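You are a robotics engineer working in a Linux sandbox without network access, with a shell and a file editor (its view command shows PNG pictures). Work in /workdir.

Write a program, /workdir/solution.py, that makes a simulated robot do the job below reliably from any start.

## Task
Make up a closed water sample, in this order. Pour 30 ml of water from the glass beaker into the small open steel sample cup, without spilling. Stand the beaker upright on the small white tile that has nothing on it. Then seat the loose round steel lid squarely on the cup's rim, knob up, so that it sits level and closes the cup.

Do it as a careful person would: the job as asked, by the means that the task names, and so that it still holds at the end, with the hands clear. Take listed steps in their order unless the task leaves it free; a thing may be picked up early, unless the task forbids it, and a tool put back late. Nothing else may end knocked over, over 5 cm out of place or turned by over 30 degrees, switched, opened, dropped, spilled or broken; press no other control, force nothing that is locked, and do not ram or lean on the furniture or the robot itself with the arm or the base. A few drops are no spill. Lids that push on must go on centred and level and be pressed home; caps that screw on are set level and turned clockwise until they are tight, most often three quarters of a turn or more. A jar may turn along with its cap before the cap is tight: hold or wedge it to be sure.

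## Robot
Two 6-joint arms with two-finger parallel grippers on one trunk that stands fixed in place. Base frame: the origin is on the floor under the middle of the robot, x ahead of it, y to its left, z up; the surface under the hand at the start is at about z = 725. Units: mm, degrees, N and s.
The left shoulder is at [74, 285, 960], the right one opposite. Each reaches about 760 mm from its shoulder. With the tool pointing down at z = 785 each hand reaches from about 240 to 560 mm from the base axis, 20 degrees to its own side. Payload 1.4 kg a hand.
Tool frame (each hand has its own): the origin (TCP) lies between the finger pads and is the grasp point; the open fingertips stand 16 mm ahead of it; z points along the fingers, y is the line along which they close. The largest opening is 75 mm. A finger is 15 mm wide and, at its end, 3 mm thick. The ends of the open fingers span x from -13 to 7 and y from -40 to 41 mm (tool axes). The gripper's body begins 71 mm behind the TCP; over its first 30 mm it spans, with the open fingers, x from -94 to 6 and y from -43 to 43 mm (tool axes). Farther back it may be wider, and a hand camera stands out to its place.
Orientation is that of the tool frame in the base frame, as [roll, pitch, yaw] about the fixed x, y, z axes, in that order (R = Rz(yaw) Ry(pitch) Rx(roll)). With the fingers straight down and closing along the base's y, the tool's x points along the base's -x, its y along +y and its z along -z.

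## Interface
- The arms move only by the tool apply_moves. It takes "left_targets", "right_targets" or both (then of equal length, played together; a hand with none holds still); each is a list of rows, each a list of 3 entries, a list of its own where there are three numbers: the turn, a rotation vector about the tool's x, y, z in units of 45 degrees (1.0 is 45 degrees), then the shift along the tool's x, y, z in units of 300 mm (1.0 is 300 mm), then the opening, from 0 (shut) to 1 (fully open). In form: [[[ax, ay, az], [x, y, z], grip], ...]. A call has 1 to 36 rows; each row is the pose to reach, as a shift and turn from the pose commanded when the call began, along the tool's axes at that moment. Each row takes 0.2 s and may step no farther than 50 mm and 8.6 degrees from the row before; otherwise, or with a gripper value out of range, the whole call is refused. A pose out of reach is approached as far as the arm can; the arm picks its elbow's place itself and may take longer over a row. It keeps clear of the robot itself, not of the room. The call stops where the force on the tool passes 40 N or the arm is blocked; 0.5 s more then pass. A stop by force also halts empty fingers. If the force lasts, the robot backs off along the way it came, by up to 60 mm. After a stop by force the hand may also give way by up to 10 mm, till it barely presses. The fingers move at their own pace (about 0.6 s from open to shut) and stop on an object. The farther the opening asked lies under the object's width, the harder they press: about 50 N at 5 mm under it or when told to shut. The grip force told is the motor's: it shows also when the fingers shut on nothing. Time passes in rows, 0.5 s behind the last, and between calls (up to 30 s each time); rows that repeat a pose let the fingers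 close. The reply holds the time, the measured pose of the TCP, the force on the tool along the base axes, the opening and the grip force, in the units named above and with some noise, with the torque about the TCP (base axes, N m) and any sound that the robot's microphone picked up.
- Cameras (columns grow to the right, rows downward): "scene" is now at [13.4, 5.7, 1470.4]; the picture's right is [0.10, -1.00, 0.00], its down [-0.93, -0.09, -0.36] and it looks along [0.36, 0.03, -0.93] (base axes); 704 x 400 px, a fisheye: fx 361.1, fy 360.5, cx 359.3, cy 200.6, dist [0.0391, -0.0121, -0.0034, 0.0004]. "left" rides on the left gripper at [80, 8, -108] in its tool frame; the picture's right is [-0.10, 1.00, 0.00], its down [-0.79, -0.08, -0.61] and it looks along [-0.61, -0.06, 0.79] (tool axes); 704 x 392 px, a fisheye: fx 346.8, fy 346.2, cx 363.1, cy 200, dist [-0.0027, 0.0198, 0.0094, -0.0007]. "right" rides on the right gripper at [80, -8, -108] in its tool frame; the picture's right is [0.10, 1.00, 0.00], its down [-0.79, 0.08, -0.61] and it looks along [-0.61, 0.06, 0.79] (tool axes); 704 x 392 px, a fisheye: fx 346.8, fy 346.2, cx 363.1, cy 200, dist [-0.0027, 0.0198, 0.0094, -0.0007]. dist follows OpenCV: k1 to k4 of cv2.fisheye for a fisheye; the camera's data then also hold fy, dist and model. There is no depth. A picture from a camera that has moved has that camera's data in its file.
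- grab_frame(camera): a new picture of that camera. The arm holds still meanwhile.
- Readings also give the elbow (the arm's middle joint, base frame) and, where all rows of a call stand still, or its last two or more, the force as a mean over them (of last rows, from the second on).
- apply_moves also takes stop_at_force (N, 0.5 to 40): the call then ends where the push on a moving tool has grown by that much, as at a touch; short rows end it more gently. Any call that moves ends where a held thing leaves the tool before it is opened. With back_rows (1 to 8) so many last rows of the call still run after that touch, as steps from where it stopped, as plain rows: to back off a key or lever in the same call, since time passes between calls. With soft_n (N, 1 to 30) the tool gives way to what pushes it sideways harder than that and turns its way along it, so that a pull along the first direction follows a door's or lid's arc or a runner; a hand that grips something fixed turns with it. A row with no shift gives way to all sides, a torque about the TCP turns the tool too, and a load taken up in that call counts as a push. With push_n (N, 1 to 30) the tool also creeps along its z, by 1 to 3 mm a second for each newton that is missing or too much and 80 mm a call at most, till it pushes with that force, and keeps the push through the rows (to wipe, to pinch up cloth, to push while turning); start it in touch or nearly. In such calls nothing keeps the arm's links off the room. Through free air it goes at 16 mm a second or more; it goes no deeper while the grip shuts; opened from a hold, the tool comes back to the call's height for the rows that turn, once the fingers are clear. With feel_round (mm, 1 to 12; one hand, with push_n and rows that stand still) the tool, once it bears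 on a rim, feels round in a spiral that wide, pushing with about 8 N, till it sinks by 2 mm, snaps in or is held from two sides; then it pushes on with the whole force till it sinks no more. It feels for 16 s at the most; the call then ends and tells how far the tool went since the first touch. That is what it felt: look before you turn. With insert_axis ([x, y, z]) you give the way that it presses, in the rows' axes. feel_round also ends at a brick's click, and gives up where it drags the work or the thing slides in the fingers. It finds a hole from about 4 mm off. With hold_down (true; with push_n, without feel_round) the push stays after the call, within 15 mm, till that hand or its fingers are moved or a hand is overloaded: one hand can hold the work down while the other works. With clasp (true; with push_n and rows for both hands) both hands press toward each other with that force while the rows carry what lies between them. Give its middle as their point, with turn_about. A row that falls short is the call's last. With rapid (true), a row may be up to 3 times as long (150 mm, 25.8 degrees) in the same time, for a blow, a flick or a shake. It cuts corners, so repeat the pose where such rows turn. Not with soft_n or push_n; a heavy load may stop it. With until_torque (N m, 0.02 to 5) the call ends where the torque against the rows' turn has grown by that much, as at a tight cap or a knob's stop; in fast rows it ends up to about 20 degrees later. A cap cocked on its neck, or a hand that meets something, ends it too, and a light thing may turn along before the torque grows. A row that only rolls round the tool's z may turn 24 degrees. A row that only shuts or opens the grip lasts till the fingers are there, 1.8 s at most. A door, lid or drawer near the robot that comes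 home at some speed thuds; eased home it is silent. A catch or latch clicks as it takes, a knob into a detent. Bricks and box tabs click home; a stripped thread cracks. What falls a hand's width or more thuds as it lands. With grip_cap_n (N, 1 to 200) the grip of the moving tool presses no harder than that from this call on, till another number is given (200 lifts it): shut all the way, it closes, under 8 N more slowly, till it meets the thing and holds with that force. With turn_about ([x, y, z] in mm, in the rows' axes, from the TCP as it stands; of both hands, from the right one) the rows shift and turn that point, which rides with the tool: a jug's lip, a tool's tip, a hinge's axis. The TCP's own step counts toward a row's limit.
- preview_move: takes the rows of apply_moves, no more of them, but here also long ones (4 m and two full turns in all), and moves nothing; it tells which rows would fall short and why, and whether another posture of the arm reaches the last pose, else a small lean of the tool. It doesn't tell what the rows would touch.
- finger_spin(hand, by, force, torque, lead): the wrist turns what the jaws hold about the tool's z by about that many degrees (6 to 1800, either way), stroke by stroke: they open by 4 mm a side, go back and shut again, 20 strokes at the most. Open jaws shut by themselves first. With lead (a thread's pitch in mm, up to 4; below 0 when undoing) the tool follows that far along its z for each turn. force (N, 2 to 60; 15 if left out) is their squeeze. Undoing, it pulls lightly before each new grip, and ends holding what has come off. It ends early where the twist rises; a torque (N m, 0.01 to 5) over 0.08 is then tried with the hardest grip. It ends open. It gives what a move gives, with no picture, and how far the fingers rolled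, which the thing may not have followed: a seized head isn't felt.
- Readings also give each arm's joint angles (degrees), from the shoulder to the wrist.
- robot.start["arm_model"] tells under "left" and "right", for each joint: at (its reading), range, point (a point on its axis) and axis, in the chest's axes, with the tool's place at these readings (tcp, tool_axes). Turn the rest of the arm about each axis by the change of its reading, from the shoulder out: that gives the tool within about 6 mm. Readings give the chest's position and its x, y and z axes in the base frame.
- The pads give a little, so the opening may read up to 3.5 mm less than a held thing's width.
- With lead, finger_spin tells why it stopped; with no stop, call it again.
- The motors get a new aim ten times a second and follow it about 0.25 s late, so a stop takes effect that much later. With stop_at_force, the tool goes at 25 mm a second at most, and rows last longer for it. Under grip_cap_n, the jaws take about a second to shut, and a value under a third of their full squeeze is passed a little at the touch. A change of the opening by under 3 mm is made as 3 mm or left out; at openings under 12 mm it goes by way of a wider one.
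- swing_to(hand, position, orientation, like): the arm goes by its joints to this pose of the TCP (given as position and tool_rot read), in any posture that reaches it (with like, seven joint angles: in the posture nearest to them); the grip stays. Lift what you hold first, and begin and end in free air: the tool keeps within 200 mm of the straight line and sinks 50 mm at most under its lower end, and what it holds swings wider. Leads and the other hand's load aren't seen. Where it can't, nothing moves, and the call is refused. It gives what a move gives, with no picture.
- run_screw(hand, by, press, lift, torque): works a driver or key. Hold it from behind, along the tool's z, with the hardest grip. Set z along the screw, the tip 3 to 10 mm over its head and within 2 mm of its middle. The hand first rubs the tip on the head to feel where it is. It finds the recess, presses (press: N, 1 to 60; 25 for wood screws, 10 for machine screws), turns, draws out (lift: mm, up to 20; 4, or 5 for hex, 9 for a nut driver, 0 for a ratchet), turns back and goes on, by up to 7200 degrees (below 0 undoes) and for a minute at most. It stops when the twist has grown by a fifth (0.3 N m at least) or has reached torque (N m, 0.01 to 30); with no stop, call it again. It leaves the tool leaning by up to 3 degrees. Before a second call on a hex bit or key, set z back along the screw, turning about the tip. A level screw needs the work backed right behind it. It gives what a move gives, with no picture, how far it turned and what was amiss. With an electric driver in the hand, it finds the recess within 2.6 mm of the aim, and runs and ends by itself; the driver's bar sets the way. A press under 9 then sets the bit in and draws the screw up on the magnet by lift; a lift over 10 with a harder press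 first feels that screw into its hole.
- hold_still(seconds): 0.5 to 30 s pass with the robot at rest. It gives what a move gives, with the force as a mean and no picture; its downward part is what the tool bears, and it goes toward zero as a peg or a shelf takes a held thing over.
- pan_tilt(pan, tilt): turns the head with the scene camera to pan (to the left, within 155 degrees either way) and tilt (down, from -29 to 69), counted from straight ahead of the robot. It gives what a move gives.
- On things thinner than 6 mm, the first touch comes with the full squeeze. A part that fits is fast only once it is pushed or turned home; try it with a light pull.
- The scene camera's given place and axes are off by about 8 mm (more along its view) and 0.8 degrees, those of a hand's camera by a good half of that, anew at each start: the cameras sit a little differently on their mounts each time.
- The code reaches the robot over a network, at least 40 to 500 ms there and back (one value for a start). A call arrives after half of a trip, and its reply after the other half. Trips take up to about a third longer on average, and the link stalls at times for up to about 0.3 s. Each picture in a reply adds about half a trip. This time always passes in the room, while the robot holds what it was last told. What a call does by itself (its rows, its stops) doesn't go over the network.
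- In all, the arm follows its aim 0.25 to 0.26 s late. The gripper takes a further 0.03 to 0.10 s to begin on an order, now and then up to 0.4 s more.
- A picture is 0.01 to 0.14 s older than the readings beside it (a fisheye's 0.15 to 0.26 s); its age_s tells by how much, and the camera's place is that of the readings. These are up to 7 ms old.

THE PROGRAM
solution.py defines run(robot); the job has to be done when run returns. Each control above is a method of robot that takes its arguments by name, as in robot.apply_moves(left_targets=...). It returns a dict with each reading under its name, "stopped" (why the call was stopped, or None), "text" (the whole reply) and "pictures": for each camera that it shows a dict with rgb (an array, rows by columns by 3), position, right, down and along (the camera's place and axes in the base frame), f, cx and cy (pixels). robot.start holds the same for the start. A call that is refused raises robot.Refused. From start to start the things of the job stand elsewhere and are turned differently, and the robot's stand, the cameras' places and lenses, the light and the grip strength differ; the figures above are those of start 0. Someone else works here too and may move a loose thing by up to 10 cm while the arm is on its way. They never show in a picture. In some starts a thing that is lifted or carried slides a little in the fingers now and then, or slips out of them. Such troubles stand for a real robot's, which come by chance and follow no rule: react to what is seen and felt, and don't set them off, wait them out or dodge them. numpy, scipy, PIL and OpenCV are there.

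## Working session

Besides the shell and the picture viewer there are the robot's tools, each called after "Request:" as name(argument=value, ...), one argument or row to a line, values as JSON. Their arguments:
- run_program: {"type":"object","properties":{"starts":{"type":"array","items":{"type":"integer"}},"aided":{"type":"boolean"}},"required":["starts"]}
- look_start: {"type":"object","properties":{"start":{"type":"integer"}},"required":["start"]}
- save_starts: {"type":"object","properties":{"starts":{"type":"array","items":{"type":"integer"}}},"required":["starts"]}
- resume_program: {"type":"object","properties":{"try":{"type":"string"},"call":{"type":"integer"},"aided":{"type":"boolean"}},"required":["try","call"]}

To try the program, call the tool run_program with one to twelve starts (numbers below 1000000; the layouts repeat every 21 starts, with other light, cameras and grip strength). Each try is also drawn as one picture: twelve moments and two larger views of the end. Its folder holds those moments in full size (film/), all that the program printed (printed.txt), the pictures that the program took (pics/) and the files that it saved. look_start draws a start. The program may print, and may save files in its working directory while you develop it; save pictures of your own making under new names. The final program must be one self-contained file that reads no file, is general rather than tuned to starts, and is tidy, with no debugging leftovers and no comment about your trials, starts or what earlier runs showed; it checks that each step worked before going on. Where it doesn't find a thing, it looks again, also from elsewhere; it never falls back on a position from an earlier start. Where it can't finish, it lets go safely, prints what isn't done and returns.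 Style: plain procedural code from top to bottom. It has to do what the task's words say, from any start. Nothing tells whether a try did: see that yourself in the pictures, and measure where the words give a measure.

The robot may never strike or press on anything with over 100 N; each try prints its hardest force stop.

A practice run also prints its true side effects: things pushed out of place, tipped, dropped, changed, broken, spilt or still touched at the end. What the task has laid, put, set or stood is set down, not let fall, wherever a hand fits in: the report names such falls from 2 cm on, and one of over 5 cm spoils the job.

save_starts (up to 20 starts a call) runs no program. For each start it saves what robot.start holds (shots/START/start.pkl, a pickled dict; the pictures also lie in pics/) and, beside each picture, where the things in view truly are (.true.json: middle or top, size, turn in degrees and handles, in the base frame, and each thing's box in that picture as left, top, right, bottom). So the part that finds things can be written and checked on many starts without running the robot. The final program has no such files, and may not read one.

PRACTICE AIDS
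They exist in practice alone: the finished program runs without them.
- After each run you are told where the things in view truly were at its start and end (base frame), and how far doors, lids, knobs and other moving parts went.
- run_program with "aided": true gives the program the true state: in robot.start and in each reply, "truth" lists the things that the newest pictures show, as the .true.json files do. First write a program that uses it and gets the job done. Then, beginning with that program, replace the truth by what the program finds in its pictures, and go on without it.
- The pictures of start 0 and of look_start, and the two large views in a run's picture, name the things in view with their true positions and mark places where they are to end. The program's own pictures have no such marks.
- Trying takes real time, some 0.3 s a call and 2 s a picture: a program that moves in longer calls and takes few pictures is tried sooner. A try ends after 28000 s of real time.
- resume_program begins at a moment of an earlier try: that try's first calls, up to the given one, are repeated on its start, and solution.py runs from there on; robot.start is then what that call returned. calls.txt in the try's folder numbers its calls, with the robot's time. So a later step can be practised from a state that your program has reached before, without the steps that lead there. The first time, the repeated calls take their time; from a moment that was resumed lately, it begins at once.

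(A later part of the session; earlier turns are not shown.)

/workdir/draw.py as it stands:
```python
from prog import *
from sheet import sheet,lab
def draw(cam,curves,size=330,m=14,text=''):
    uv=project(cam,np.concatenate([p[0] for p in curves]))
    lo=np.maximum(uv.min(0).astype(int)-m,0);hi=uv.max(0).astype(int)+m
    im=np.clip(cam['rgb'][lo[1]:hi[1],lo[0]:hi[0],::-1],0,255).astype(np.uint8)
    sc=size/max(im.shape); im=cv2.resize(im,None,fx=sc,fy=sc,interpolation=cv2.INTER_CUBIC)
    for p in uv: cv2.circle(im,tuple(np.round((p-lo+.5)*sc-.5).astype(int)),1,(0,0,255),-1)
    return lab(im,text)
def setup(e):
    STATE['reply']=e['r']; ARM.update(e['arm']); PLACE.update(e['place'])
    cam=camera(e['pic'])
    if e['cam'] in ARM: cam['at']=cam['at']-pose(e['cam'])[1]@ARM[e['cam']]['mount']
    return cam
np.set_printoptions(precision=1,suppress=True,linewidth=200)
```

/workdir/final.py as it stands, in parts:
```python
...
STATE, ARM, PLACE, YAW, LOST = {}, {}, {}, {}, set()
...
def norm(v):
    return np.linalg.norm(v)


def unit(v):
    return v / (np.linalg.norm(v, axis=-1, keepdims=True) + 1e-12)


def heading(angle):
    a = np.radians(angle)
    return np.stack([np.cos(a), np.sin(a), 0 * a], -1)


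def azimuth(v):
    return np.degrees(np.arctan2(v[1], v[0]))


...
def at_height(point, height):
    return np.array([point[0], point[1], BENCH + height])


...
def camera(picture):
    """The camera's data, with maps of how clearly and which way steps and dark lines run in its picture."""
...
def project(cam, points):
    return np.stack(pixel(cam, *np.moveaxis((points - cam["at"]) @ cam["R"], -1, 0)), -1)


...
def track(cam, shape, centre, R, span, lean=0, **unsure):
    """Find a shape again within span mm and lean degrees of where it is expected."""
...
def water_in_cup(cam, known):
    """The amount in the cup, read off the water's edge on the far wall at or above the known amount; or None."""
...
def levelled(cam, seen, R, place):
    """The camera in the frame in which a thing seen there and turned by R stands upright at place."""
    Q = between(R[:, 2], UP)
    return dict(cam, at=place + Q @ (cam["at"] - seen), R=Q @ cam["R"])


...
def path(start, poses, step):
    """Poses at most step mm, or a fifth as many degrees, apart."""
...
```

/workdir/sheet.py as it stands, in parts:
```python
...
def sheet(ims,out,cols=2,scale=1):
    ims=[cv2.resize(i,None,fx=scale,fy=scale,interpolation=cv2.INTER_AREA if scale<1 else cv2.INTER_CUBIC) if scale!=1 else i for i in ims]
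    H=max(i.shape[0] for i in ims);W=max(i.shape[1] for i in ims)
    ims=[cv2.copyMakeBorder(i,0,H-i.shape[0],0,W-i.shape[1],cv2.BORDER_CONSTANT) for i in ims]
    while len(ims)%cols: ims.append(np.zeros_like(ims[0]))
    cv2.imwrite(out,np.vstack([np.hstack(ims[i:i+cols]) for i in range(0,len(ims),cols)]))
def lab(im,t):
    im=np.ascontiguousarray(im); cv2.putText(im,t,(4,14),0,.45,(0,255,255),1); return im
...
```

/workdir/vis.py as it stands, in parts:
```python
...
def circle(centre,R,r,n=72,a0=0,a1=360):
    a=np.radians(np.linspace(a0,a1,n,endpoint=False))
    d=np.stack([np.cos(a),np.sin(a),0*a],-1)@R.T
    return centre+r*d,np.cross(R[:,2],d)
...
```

```bash
cd /workdir; for d in runs/039_*; do echo "== $d"; cat $d/printed.txt | head -20; done; ls runs/039_start63; cat pics.py; cat t_end2.py
```

```text
== runs/039_start141
Done: 29 ml in the closed cup, the beaker on the tile.
== runs/039_start53
Done: 31 ml in the closed cup, the beaker on the tile.
== runs/039_start54
stand_beaker: the tile is out of reach
Done: 29 ml in the closed cup, the beaker on the tile.
== runs/039_start55
close_cup: the lid isn't where it was
Done: 29 ml in the closed cup, the beaker on the tile.
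== runs/039_start56
Done: 30 ml in the closed cup, the beaker on the tile.
== runs/039_start58
Done: 30 ml in the closed cup, the beaker on the tile.
== runs/039_start59
Done: 29 ml in the closed cup, the beaker on the tile.
== runs/039_start60
Done: 28 ml in the closed cup, the beaker on the tile.
== runs/039_start61
Done: 30 ml in the closed cup, the beaker on the tile.
== runs/039_start62
Done: 30 ml in the closed cup, the beaker on the tile.
== runs/039_start63
pour: the left arm was stopped: stopped in row 9 (left hand): the held thing left the tool; the commanded pose is now the measured one
Done: 33 ml in the closed cup, the beaker on the tile.
calls.txt
film
film.png
pics
printed.txt
solution.py
import sys,glob,cv2,os
from sheet import sheet,lab
d=glob.glob(f'/workdir/runs/{sys.argv[1]}')[0]
fs=sorted(glob.glob(d+'/pics/*.png'))
sel=sys.argv[2]
cols=int(sys.argv[3]); sc=float(sys.argv[4]); crop=eval(sys.argv[5]) if len(sys.argv)>5 else None
ims=[]
for k,f in enumerate(fs):
    b=os.path.basename(f)[:-4]; n,cam=b.split('_')[:2]
    if eval(sel,dict(n=int(n),cam=cam,k=k,N=len(fs))):
        im=cv2.imread(f)
        if crop: im=im[crop[1]:crop[3],crop[0]:crop[2]]
        im=cv2.resize(im,None,fx=sc,fy=sc,interpolation=cv2.INTER_AREA if sc<1 else cv2.INTER_CUBIC)
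        ims.append(lab(im,b))
sheet(ims,'/workdir/view/s.png',cols)
import sys,glob,json,cv2,numpy as np,os
import final as P
from sheet import sheet,lab
def load(f):
    j=json.load(open(f[:-4]+'.json')); j['rgb']=cv2.imread(f)[:,:,::-1].copy(); return j
ims=[]
for d in sorted(glob.glob(f'runs/{sys.argv[1]}*')):
    fs=sorted(glob.glob(d+'/pics/*right.png'))
    pic=load(fs[-1]); cam=P.camera(pic)
    c0=cam['at']+cam['R']@np.array([0,-0.35,0.93])*185
    lid=P.track(cam,P.lid_shape,c0,P.LEVEL,40,5)
    u,v=P.project(cam,lid[0][None])[0].astype(int)
    im=cv2.copyMakeBorder(pic['rgb'][:,:,::-1],100,100,100,100,0)[v+100-85:v+100+65,u+100-85:u+100+85]
    im=(255*(im/255.)**0.6).astype(np.uint8)
    ims.append(lab(cv2.resize(im,None,fx=2.6,fy=2.6,interpolation=cv2.INTER_CUBIC),d[-7:]))
sheet(ims,'view/s.png',4)
```

```bash
cd /workdir; python3 t_end2.py 039; cp view/s.png view/lids039.png; cat t_vol.py; echo ------; cat t_pud.py; echo -----; head -150 runs/039_start63/calls.txt | cut -c1-150 | tail -70; ls runs/039_start63/pics | head -200 | tr '\n' ' '
```

```text
import sys
from draw import *
from data import *
ims=[]
for pat in sys.argv[1:]:
  for e in logs(pat):
    if e['cam']=='left' and e['tag']=='check_hold':
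        cam=setup(e)
        c,R,q=track(cam,beaker_shape,*carried('left'),12,4)
        best_=[]
        for h in np.arange(15,60,0.25):
            for tl in grid((6,1),(6,1),(0,1)):
                Q=R@turn(tl)
                cur=[(*ring(c-(95-h)*R[:,2],Q,32.9),'step')]
                best_.append((match(cam,cur)[0],h,tl))
        best_.sort(key=lambda x:-x[0])
        s,h,tl=best_[0]
        print(e['id'],'q %.2f'%q,'h',h,'score %.2f'%s,tl,[(round(b[0],2),b[1]) for b in best_[1:6]], e['poured'])
        cur=[(*ring(c-(95-h)*R[:,2],R@turn(tl),32.9),'step')]+beaker_shape(cam,c,R)[1:2]
        ims.append(draw(cam,cur,600,text=e['id']))
sheet(ims,'view/s.png',3)
------
import sys,glob,pickle,cv2,numpy as np
from draw import *
ims=[]
for d in sorted(glob.glob(f'runs/{sys.argv[1]}*')):
    L=pickle.load(open(d+'/log.pkl','rb'))
    i=max(i for i,e in enumerate(L) if e['tag']=='sight' and e['view'].get('kind')=='cup')
    j=[k for k,e in enumerate(L) if e['tag']=='lay_lid'][:1]
    for k in [i]+j:
        e=L[k]; cam=setup(e); c=e['view']['seen'] if k==i else e['place']['cup']
        u,v=project(cam,c-20*UP).astype(int)
        im=cv2.copyMakeBorder(e['pic']['rgb'][:,:,::-1].copy(),150,150,150,150,cv2.BORDER_CONSTANT)[v+150-100:v+150+100,u+150-125:u+150+125]
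        ims.append(lab(im.copy(),d[5:]+f' {k}'))
sheet(ims,'view/s.png',6)
-----
81 123.3 s apply_moves
82 124.3 s apply_moves
83 125.9 s apply_moves
84 130.3 s apply_moves
85 130.6 s grab_frame
86 131.3 s preview_move
87 135.6 s apply_moves
88 137.3 s hold_still
89 137.6 s grab_frame
90 140.1 s grab_frame
91 142.6 s preview_move
92 144.7 s apply_moves
93 146.5 s hold_still
94 146.8 s grab_frame
95 149.3 s preview_move
96 152.6 s apply_moves
97 152.9 s grab_frame
98 156.1 s apply_moves
99 157.1 s apply_moves
100 158.1 s apply_moves
101 159.1 s apply_moves
102 159.4 s grab_frame
103 161.0 s apply_moves
104 162.0 s apply_moves
105 163.0 s apply_moves
106 164.0 s apply_moves
107 164.3 s grab_frame
108 165.9 s apply_moves
109 166.9 s apply_moves
110 167.9 s apply_moves
111 168.9 s apply_moves
112 169.2 s grab_frame
113 171.2 s apply_moves
114 172.3 s apply_moves
115 173.2 s apply_moves
116 175.1 s apply_moves
117 177.8 s apply_moves
118 178.9 s apply_moves
119 179.2 s grab_frame
120 182.6 s apply_moves
121 182.9 s preview_move
122 186.1 s apply_moves
123 187.3 s apply_moves
124 187.6 s preview_move
125 191.0 s apply_moves
126 192.0 s apply_moves
127 193.8 s hold_still
128 194.1 s grab_frame
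129 197.6 s grab_frame
130 202.9 s apply_moves
131 203.2 s grab_frame
132 207.8 s apply_moves
133 208.1 s grab_frame
134 209.9 s apply_moves
135 210.2 s grab_frame
136 211.9 s apply_moves
137 212.2 s grab_frame
138 213.0 s preview_move
139 215.1 s apply_moves
140 215.4 s grab_frame
141 216.9 s apply_moves
142 217.2 s grab_frame
143 218.8 s apply_moves
144 219.1 s grab_frame
145 220.6 s apply_moves
146 220.9 s grab_frame
147 222.4 s apply_moves
148 222.7 s grab_frame
149 224.7 s apply_moves
150 225.0 s grab_frame
000_left.json 000_left.png 000_right.json 000_right.png 000_scene.json 000_scene.png 002_right.json 002_right.png 004_left.json 004_left.png 007_scene.json 007_scene.png 010_scene.json 010_scene.png 015_left.json 015_left.png 016_left.json 016_left.png 017_left.json 017_left.png 023_left.json 023_left.png 030_left.json 030_left.png 032_left.json 032_left.png 036_left.json 036_left.png 042_left.json 042_left.png 050_left.json 050_left.png 053_left.json 053_left.png 065_left.json 065_left.png 066_left.json 066_left.png 071_left.json 071_left.png 075_left.json 075_left.png 079_left.json 079_left.png 085_left.json 085_left.png 090_left.json 090_left.png 099_right.json 099_right.png 105_left.json 105_left.png 110_left.json 110_left.png 111_left.json 111_left.png 116_left.json 116_left.png 120_left.json 120_left.png 125_left.json 125_left.png 131_left.json 131_left.png 136_left.json 136_left.png 144_left.json 144_left.png 155_right.json 155_right.png 156_left.json 156_left.png 158_right.json 158_right.png 161_right.json 161_right.png 163_right.json 163_right.png 165_right.json 165_right.png 168_right.json 168_right.png 170_right.json 170_right.png 173_right.json 173_right.png 175_right.json 175_right.png 177_right.json 177_right.png 179_right.json 179_right.png 181_right.json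 181_right.png 183_right.json 183_right.png 185_right.json 185_right.png 188_right.json 188_right.png 190_right.json 190_right.png 192_right.json 192_right.png 194_right.json 194_right.png 196_right.json 196_right.png 198_right.json 198_right.png 200_right.json 200_right.png 202_right.json 202_right.png 205_right.json 205_right.png 207_right.json 207_right.png 209_right.json 209_right.png 211_right.json 211_right.png 213_right.json 213_right.png 215_right.json 215_right.png 219_right.json 219_right.png 222_left.json 222_left.png 229_right.json 229_right.png 234_right.json 234_right.png 240_right.json 240_right.png 244_right.json 244_right.png 249_right.json 249_right.png 255_right.json 255_right.png 257_right.json 257_right.png 263_right.json 263_right.png 268_right.json 268_right.png 272_right.json 272_right.png 278_right.json 278_right.png 286_right.json 286_right.png 291_right.json 291_right.png 295_right.json 295_right.png 302_right.json 302_right.png 307_right.json 307_right.png 308_right.json 308_right.png 311_right.json 311_right.png 314_right.json 314_right.png 318_right.json 318_right.png 322_right.json 322_right.png 
```

View /workdir/view/lids039.png

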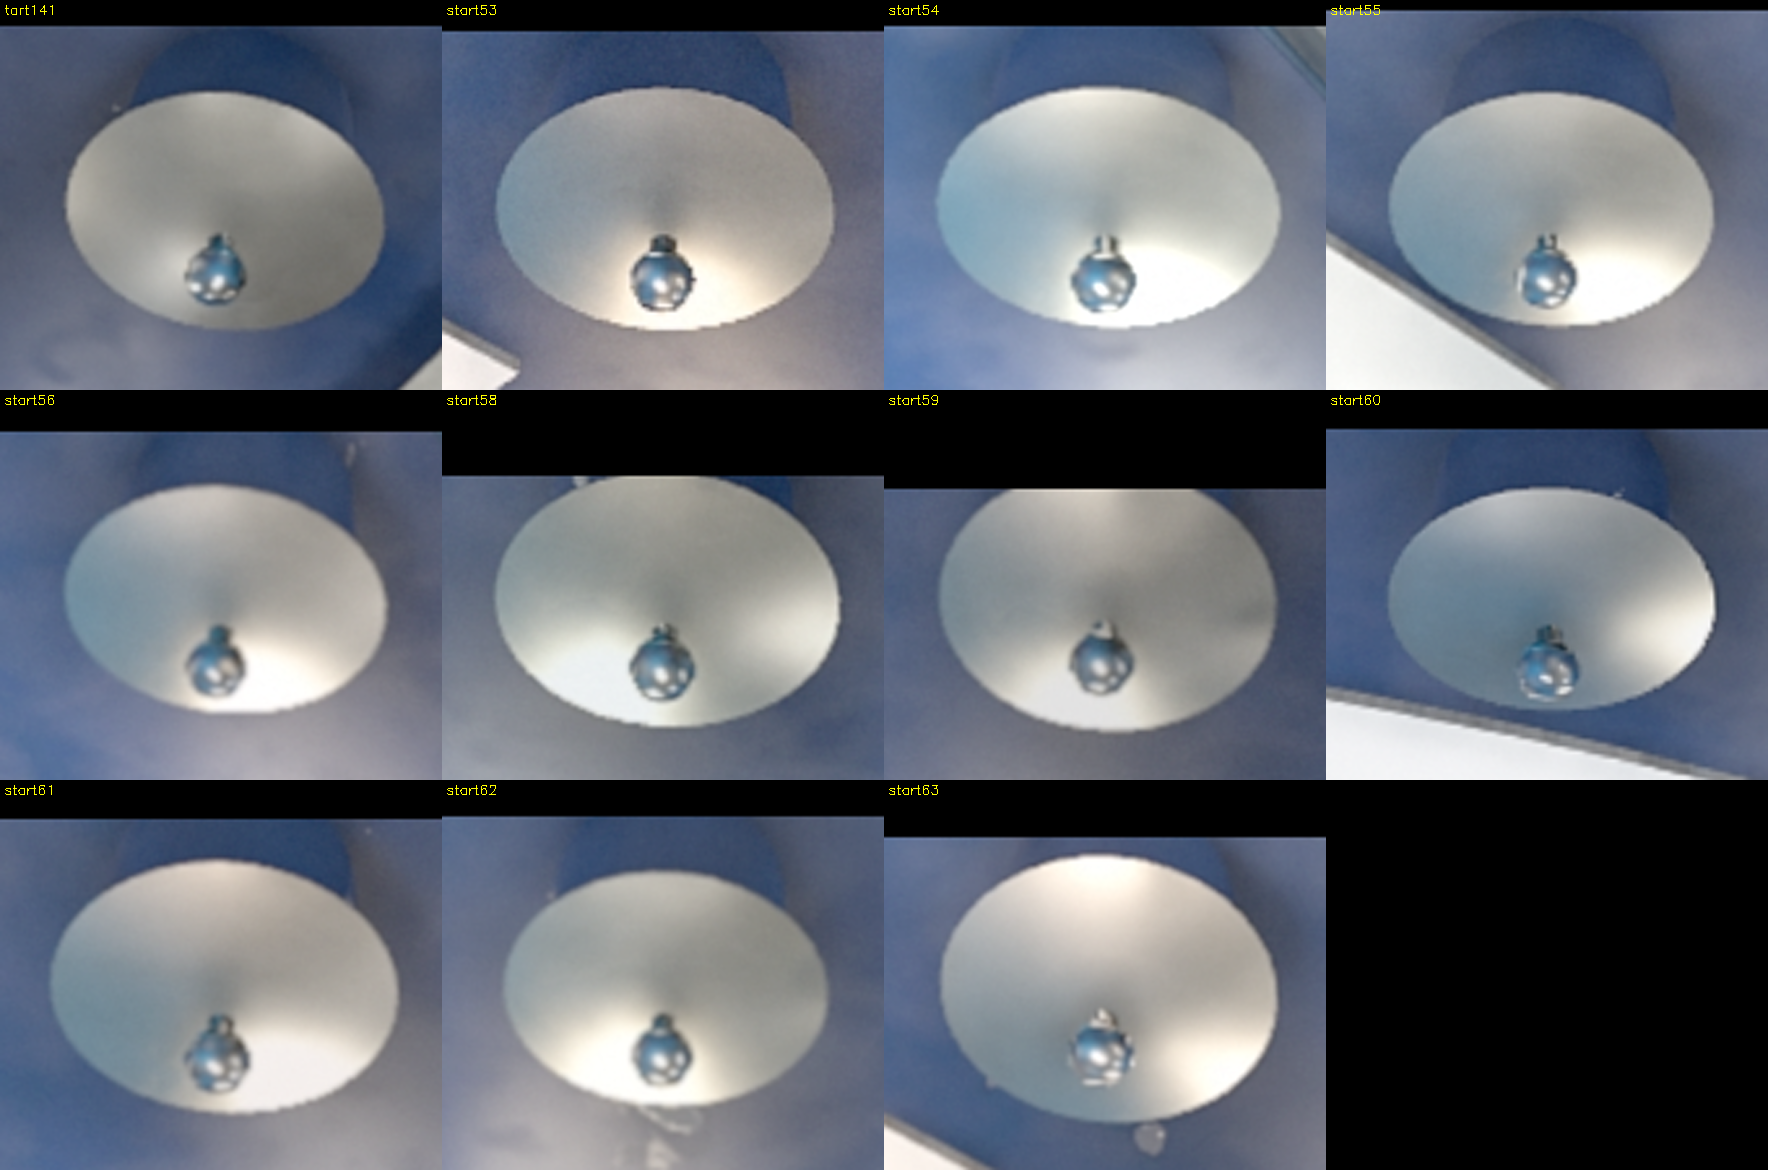

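```bash
cd /workdir; cat > t_amount.py <<'EOF'
import sys,glob,json,cv2,numpy as np,os
import final as P
from sheet import sheet,lab
def load(f):
    j=json.load(open(f[:-4]+'.json')); j['rgb']=cv2.imread(f)[:,:,::-1].copy(); return j
ims=[]
for d in sorted(glob.glob(f'runs/{sys.argv[1]}*')):
    fs=sorted(glob.glob(d+'/pics/*.png'))
    lastleft=max(i for i,f in enumerate(fs) if f.endswith('left.png'))
    cand=[f for f in fs[lastleft:] if f.endswith('right.png')][:12]
    res=[]
    for f in cand:
        pic=load(f); cam=P.camera(pic)
        c0=cam['at']+cam['R']@np.array([0,-0.35,0.93])*185
        c,R,q=P.track(cam,P.cup_shape,c0,P.LEVEL,40,5)
        if q>0.6 and P.norm(c-cam['at'])<240 and abs(c[2]-766)<25:
            res.append((f,pic,cam,c,R,q)); break
    if not res: print(d,'no view'); continue
    f,pic,cam,c,R,q=res[0]
    P.PLACE['cup']=P.at_height(c,P.CUP_H)
    lv=P.levelled(cam,c,R,P.PLACE['cup'])
    ml=P.water_in_cup(lv,16)
    el=np.degrees(np.arcsin(P.unit(lv['at']-P.PLACE['cup'])[2]))
    print(d,os.path.basename(f),'q %.2f elev %.0f'%(q,el),'ml',ml and round(ml,1),open(d+'/printed.txt').read().strip().split('\n')[-1][:12])
    u,v=P.project(cam,c[None])[0].astype(int)
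    S=3.4
    im=cv2.copyMakeBorder(pic['rgb'][:,:,::-1],100,100,100,100,0)[v+100-62:v+100+58,u+100-70:u+100+70]
    im=(255*(im/255.)**0.7).astype(np.uint8)
    im=cv2.resize(im,None,fx=S,fy=S,interpolation=cv2.INTER_CUBIC)
    az=P.azimuth(P.PLACE['cup']-lv['at'])
    for m,col in ((25,(255,0,0)),(30,(0,255,0)),(35,(0,0,255))):
        pts=P.at_height(c,P.CUP_FLOOR+m/P.ML_PER_MM)+P.CUP_IN*P.heading(az+np.array([-45,-22,0,22,45]))
        for p in P.project(lv,pts):
            cv2.circle(im,(int((p[0]-u+70+0.5)*S),int((p[1]-v+62+0.5)*S)),2,col,-1)
    ims.append(lab(im,d[-7:]))
sheet(ims,'view/amount.png',4)
EOF
python3 t_amount.py 039
```

```text
Still running in the background as job /tmp/bash_jobs.1000/23ceb47802c6 (pid 10671).
```

View /workdir/view/amount.png

```text
The path /workdir/view/amount.png does not exist. Please provide a valid path.
```

```bash
cat /tmp/bash_jobs.1000/23ceb47802c6/stdout /tmp/bash_jobs.1000/23ceb47802c6/stderr
```

```text
runs/039_start141 267_right.png q 0.75 elev 54 ml 29.7 Done: 29 ml 
runs/039_start53 214_right.png q 0.85 elev 46 ml 32.3 Done: 31 ml 
runs/039_start54 480_right.png q 0.84 elev 44 ml 31.3 Done: 29 ml 
runs/039_start55 311_right.png q 0.75 elev 52 ml 29.7 Done: 29 ml 
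runs/039_start56 239_right.png q 0.80 elev 44 ml 30.0 Done: 30 ml 
runs/039_start58 250_right.png q 0.82 elev 47 ml 31.3 Done: 30 ml 
runs/039_start59 174_right.png q 0.79 elev 52 ml None Done: 29 ml 
runs/039_start60 212_right.png q 0.78 elev 43 ml 27.6 Done: 28 ml 
runs/039_start61 276_right.png q 0.77 elev 51 ml None Done: 30 ml 
runs/039_start62 213_right.png q 0.86 elev 47 ml 33.1 Done: 30 ml 
runs/039_start63 268_right.png q 0.82 elev 55 ml 32.9 Done: 33 ml 
```

View /workdir/view/amount.png

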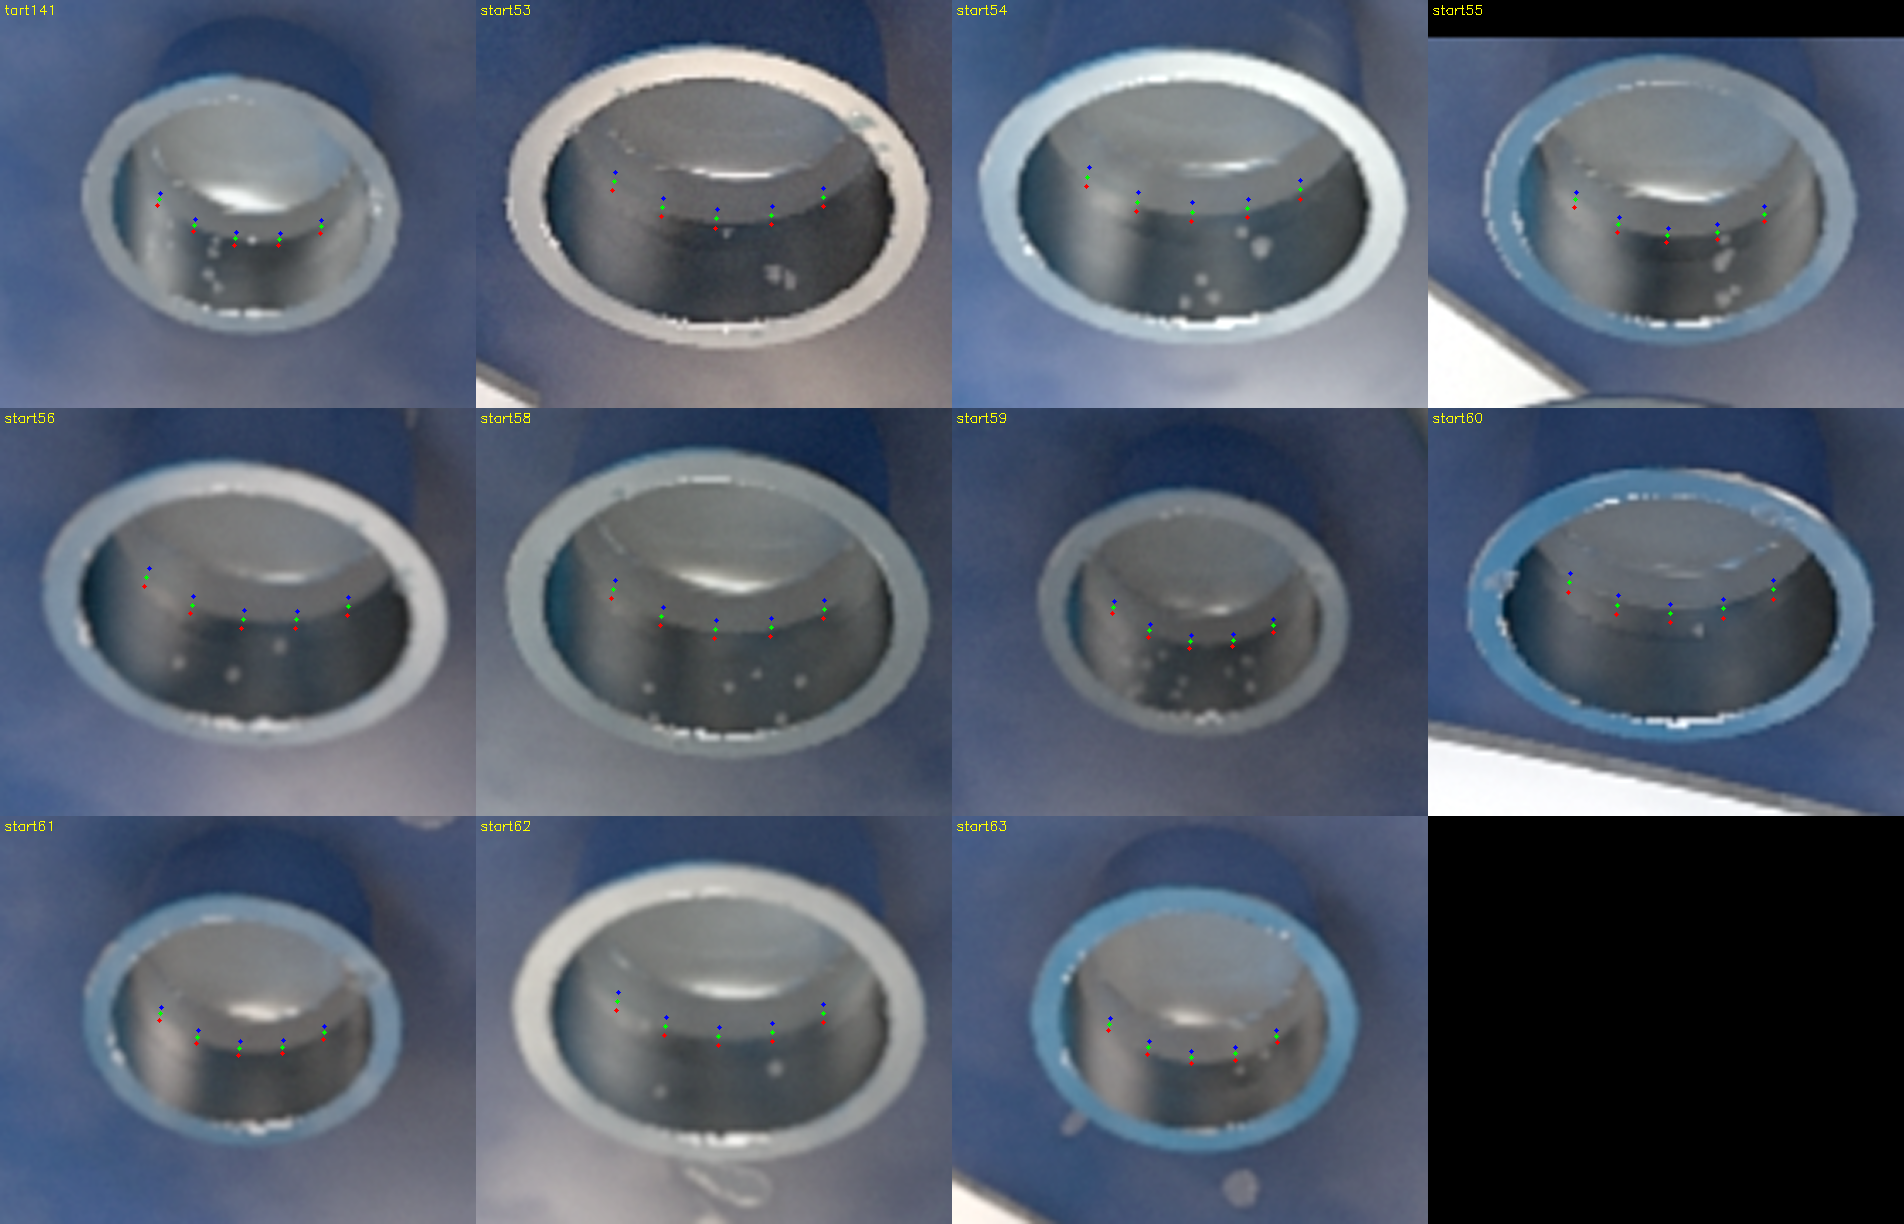

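```bash
cd /workdir; ls runs/039_start62/pics/*.png | xargs -n1 basename | tr '\n' ' '; python3 pics.py 039_start62 "cam=='right' and 200<n<216" 2 1.3
```

```text
000_left.png 000_right.png 000_scene.png 002_right.png 005_left.png 007_scene.png 012_left.png 013_left.png 018_left.png 023_left.png 029_left.png 035_left.png 039_left.png 047_left.png 050_left.png 061_left.png 062_left.png 068_left.png 073_left.png 075_left.png 081_left.png 086_left.png 095_left.png 105_right.png 106_left.png 110_right.png 112_right.png 115_right.png 117_right.png 120_right.png 122_right.png 124_right.png 127_right.png 129_right.png 131_right.png 133_right.png 135_right.png 137_right.png 140_right.png 142_right.png 144_right.png 146_right.png 148_right.png 150_right.png 153_right.png 155_right.png 157_right.png 159_right.png 161_right.png 163_right.png 166_right.png 169_right.png 174_left.png 181_right.png 185_right.png 190_right.png 195_right.png 197_right.png 203_right.png 209_right.png 213_right.png 219_right.png 225_right.png 230_right.png 234_right.png 241_right.png 245_right.png 246_right.png 250_right.png 254_right.png 260_right.png 263_right.png 268_right.png 272_right.png 280_right.png 
```

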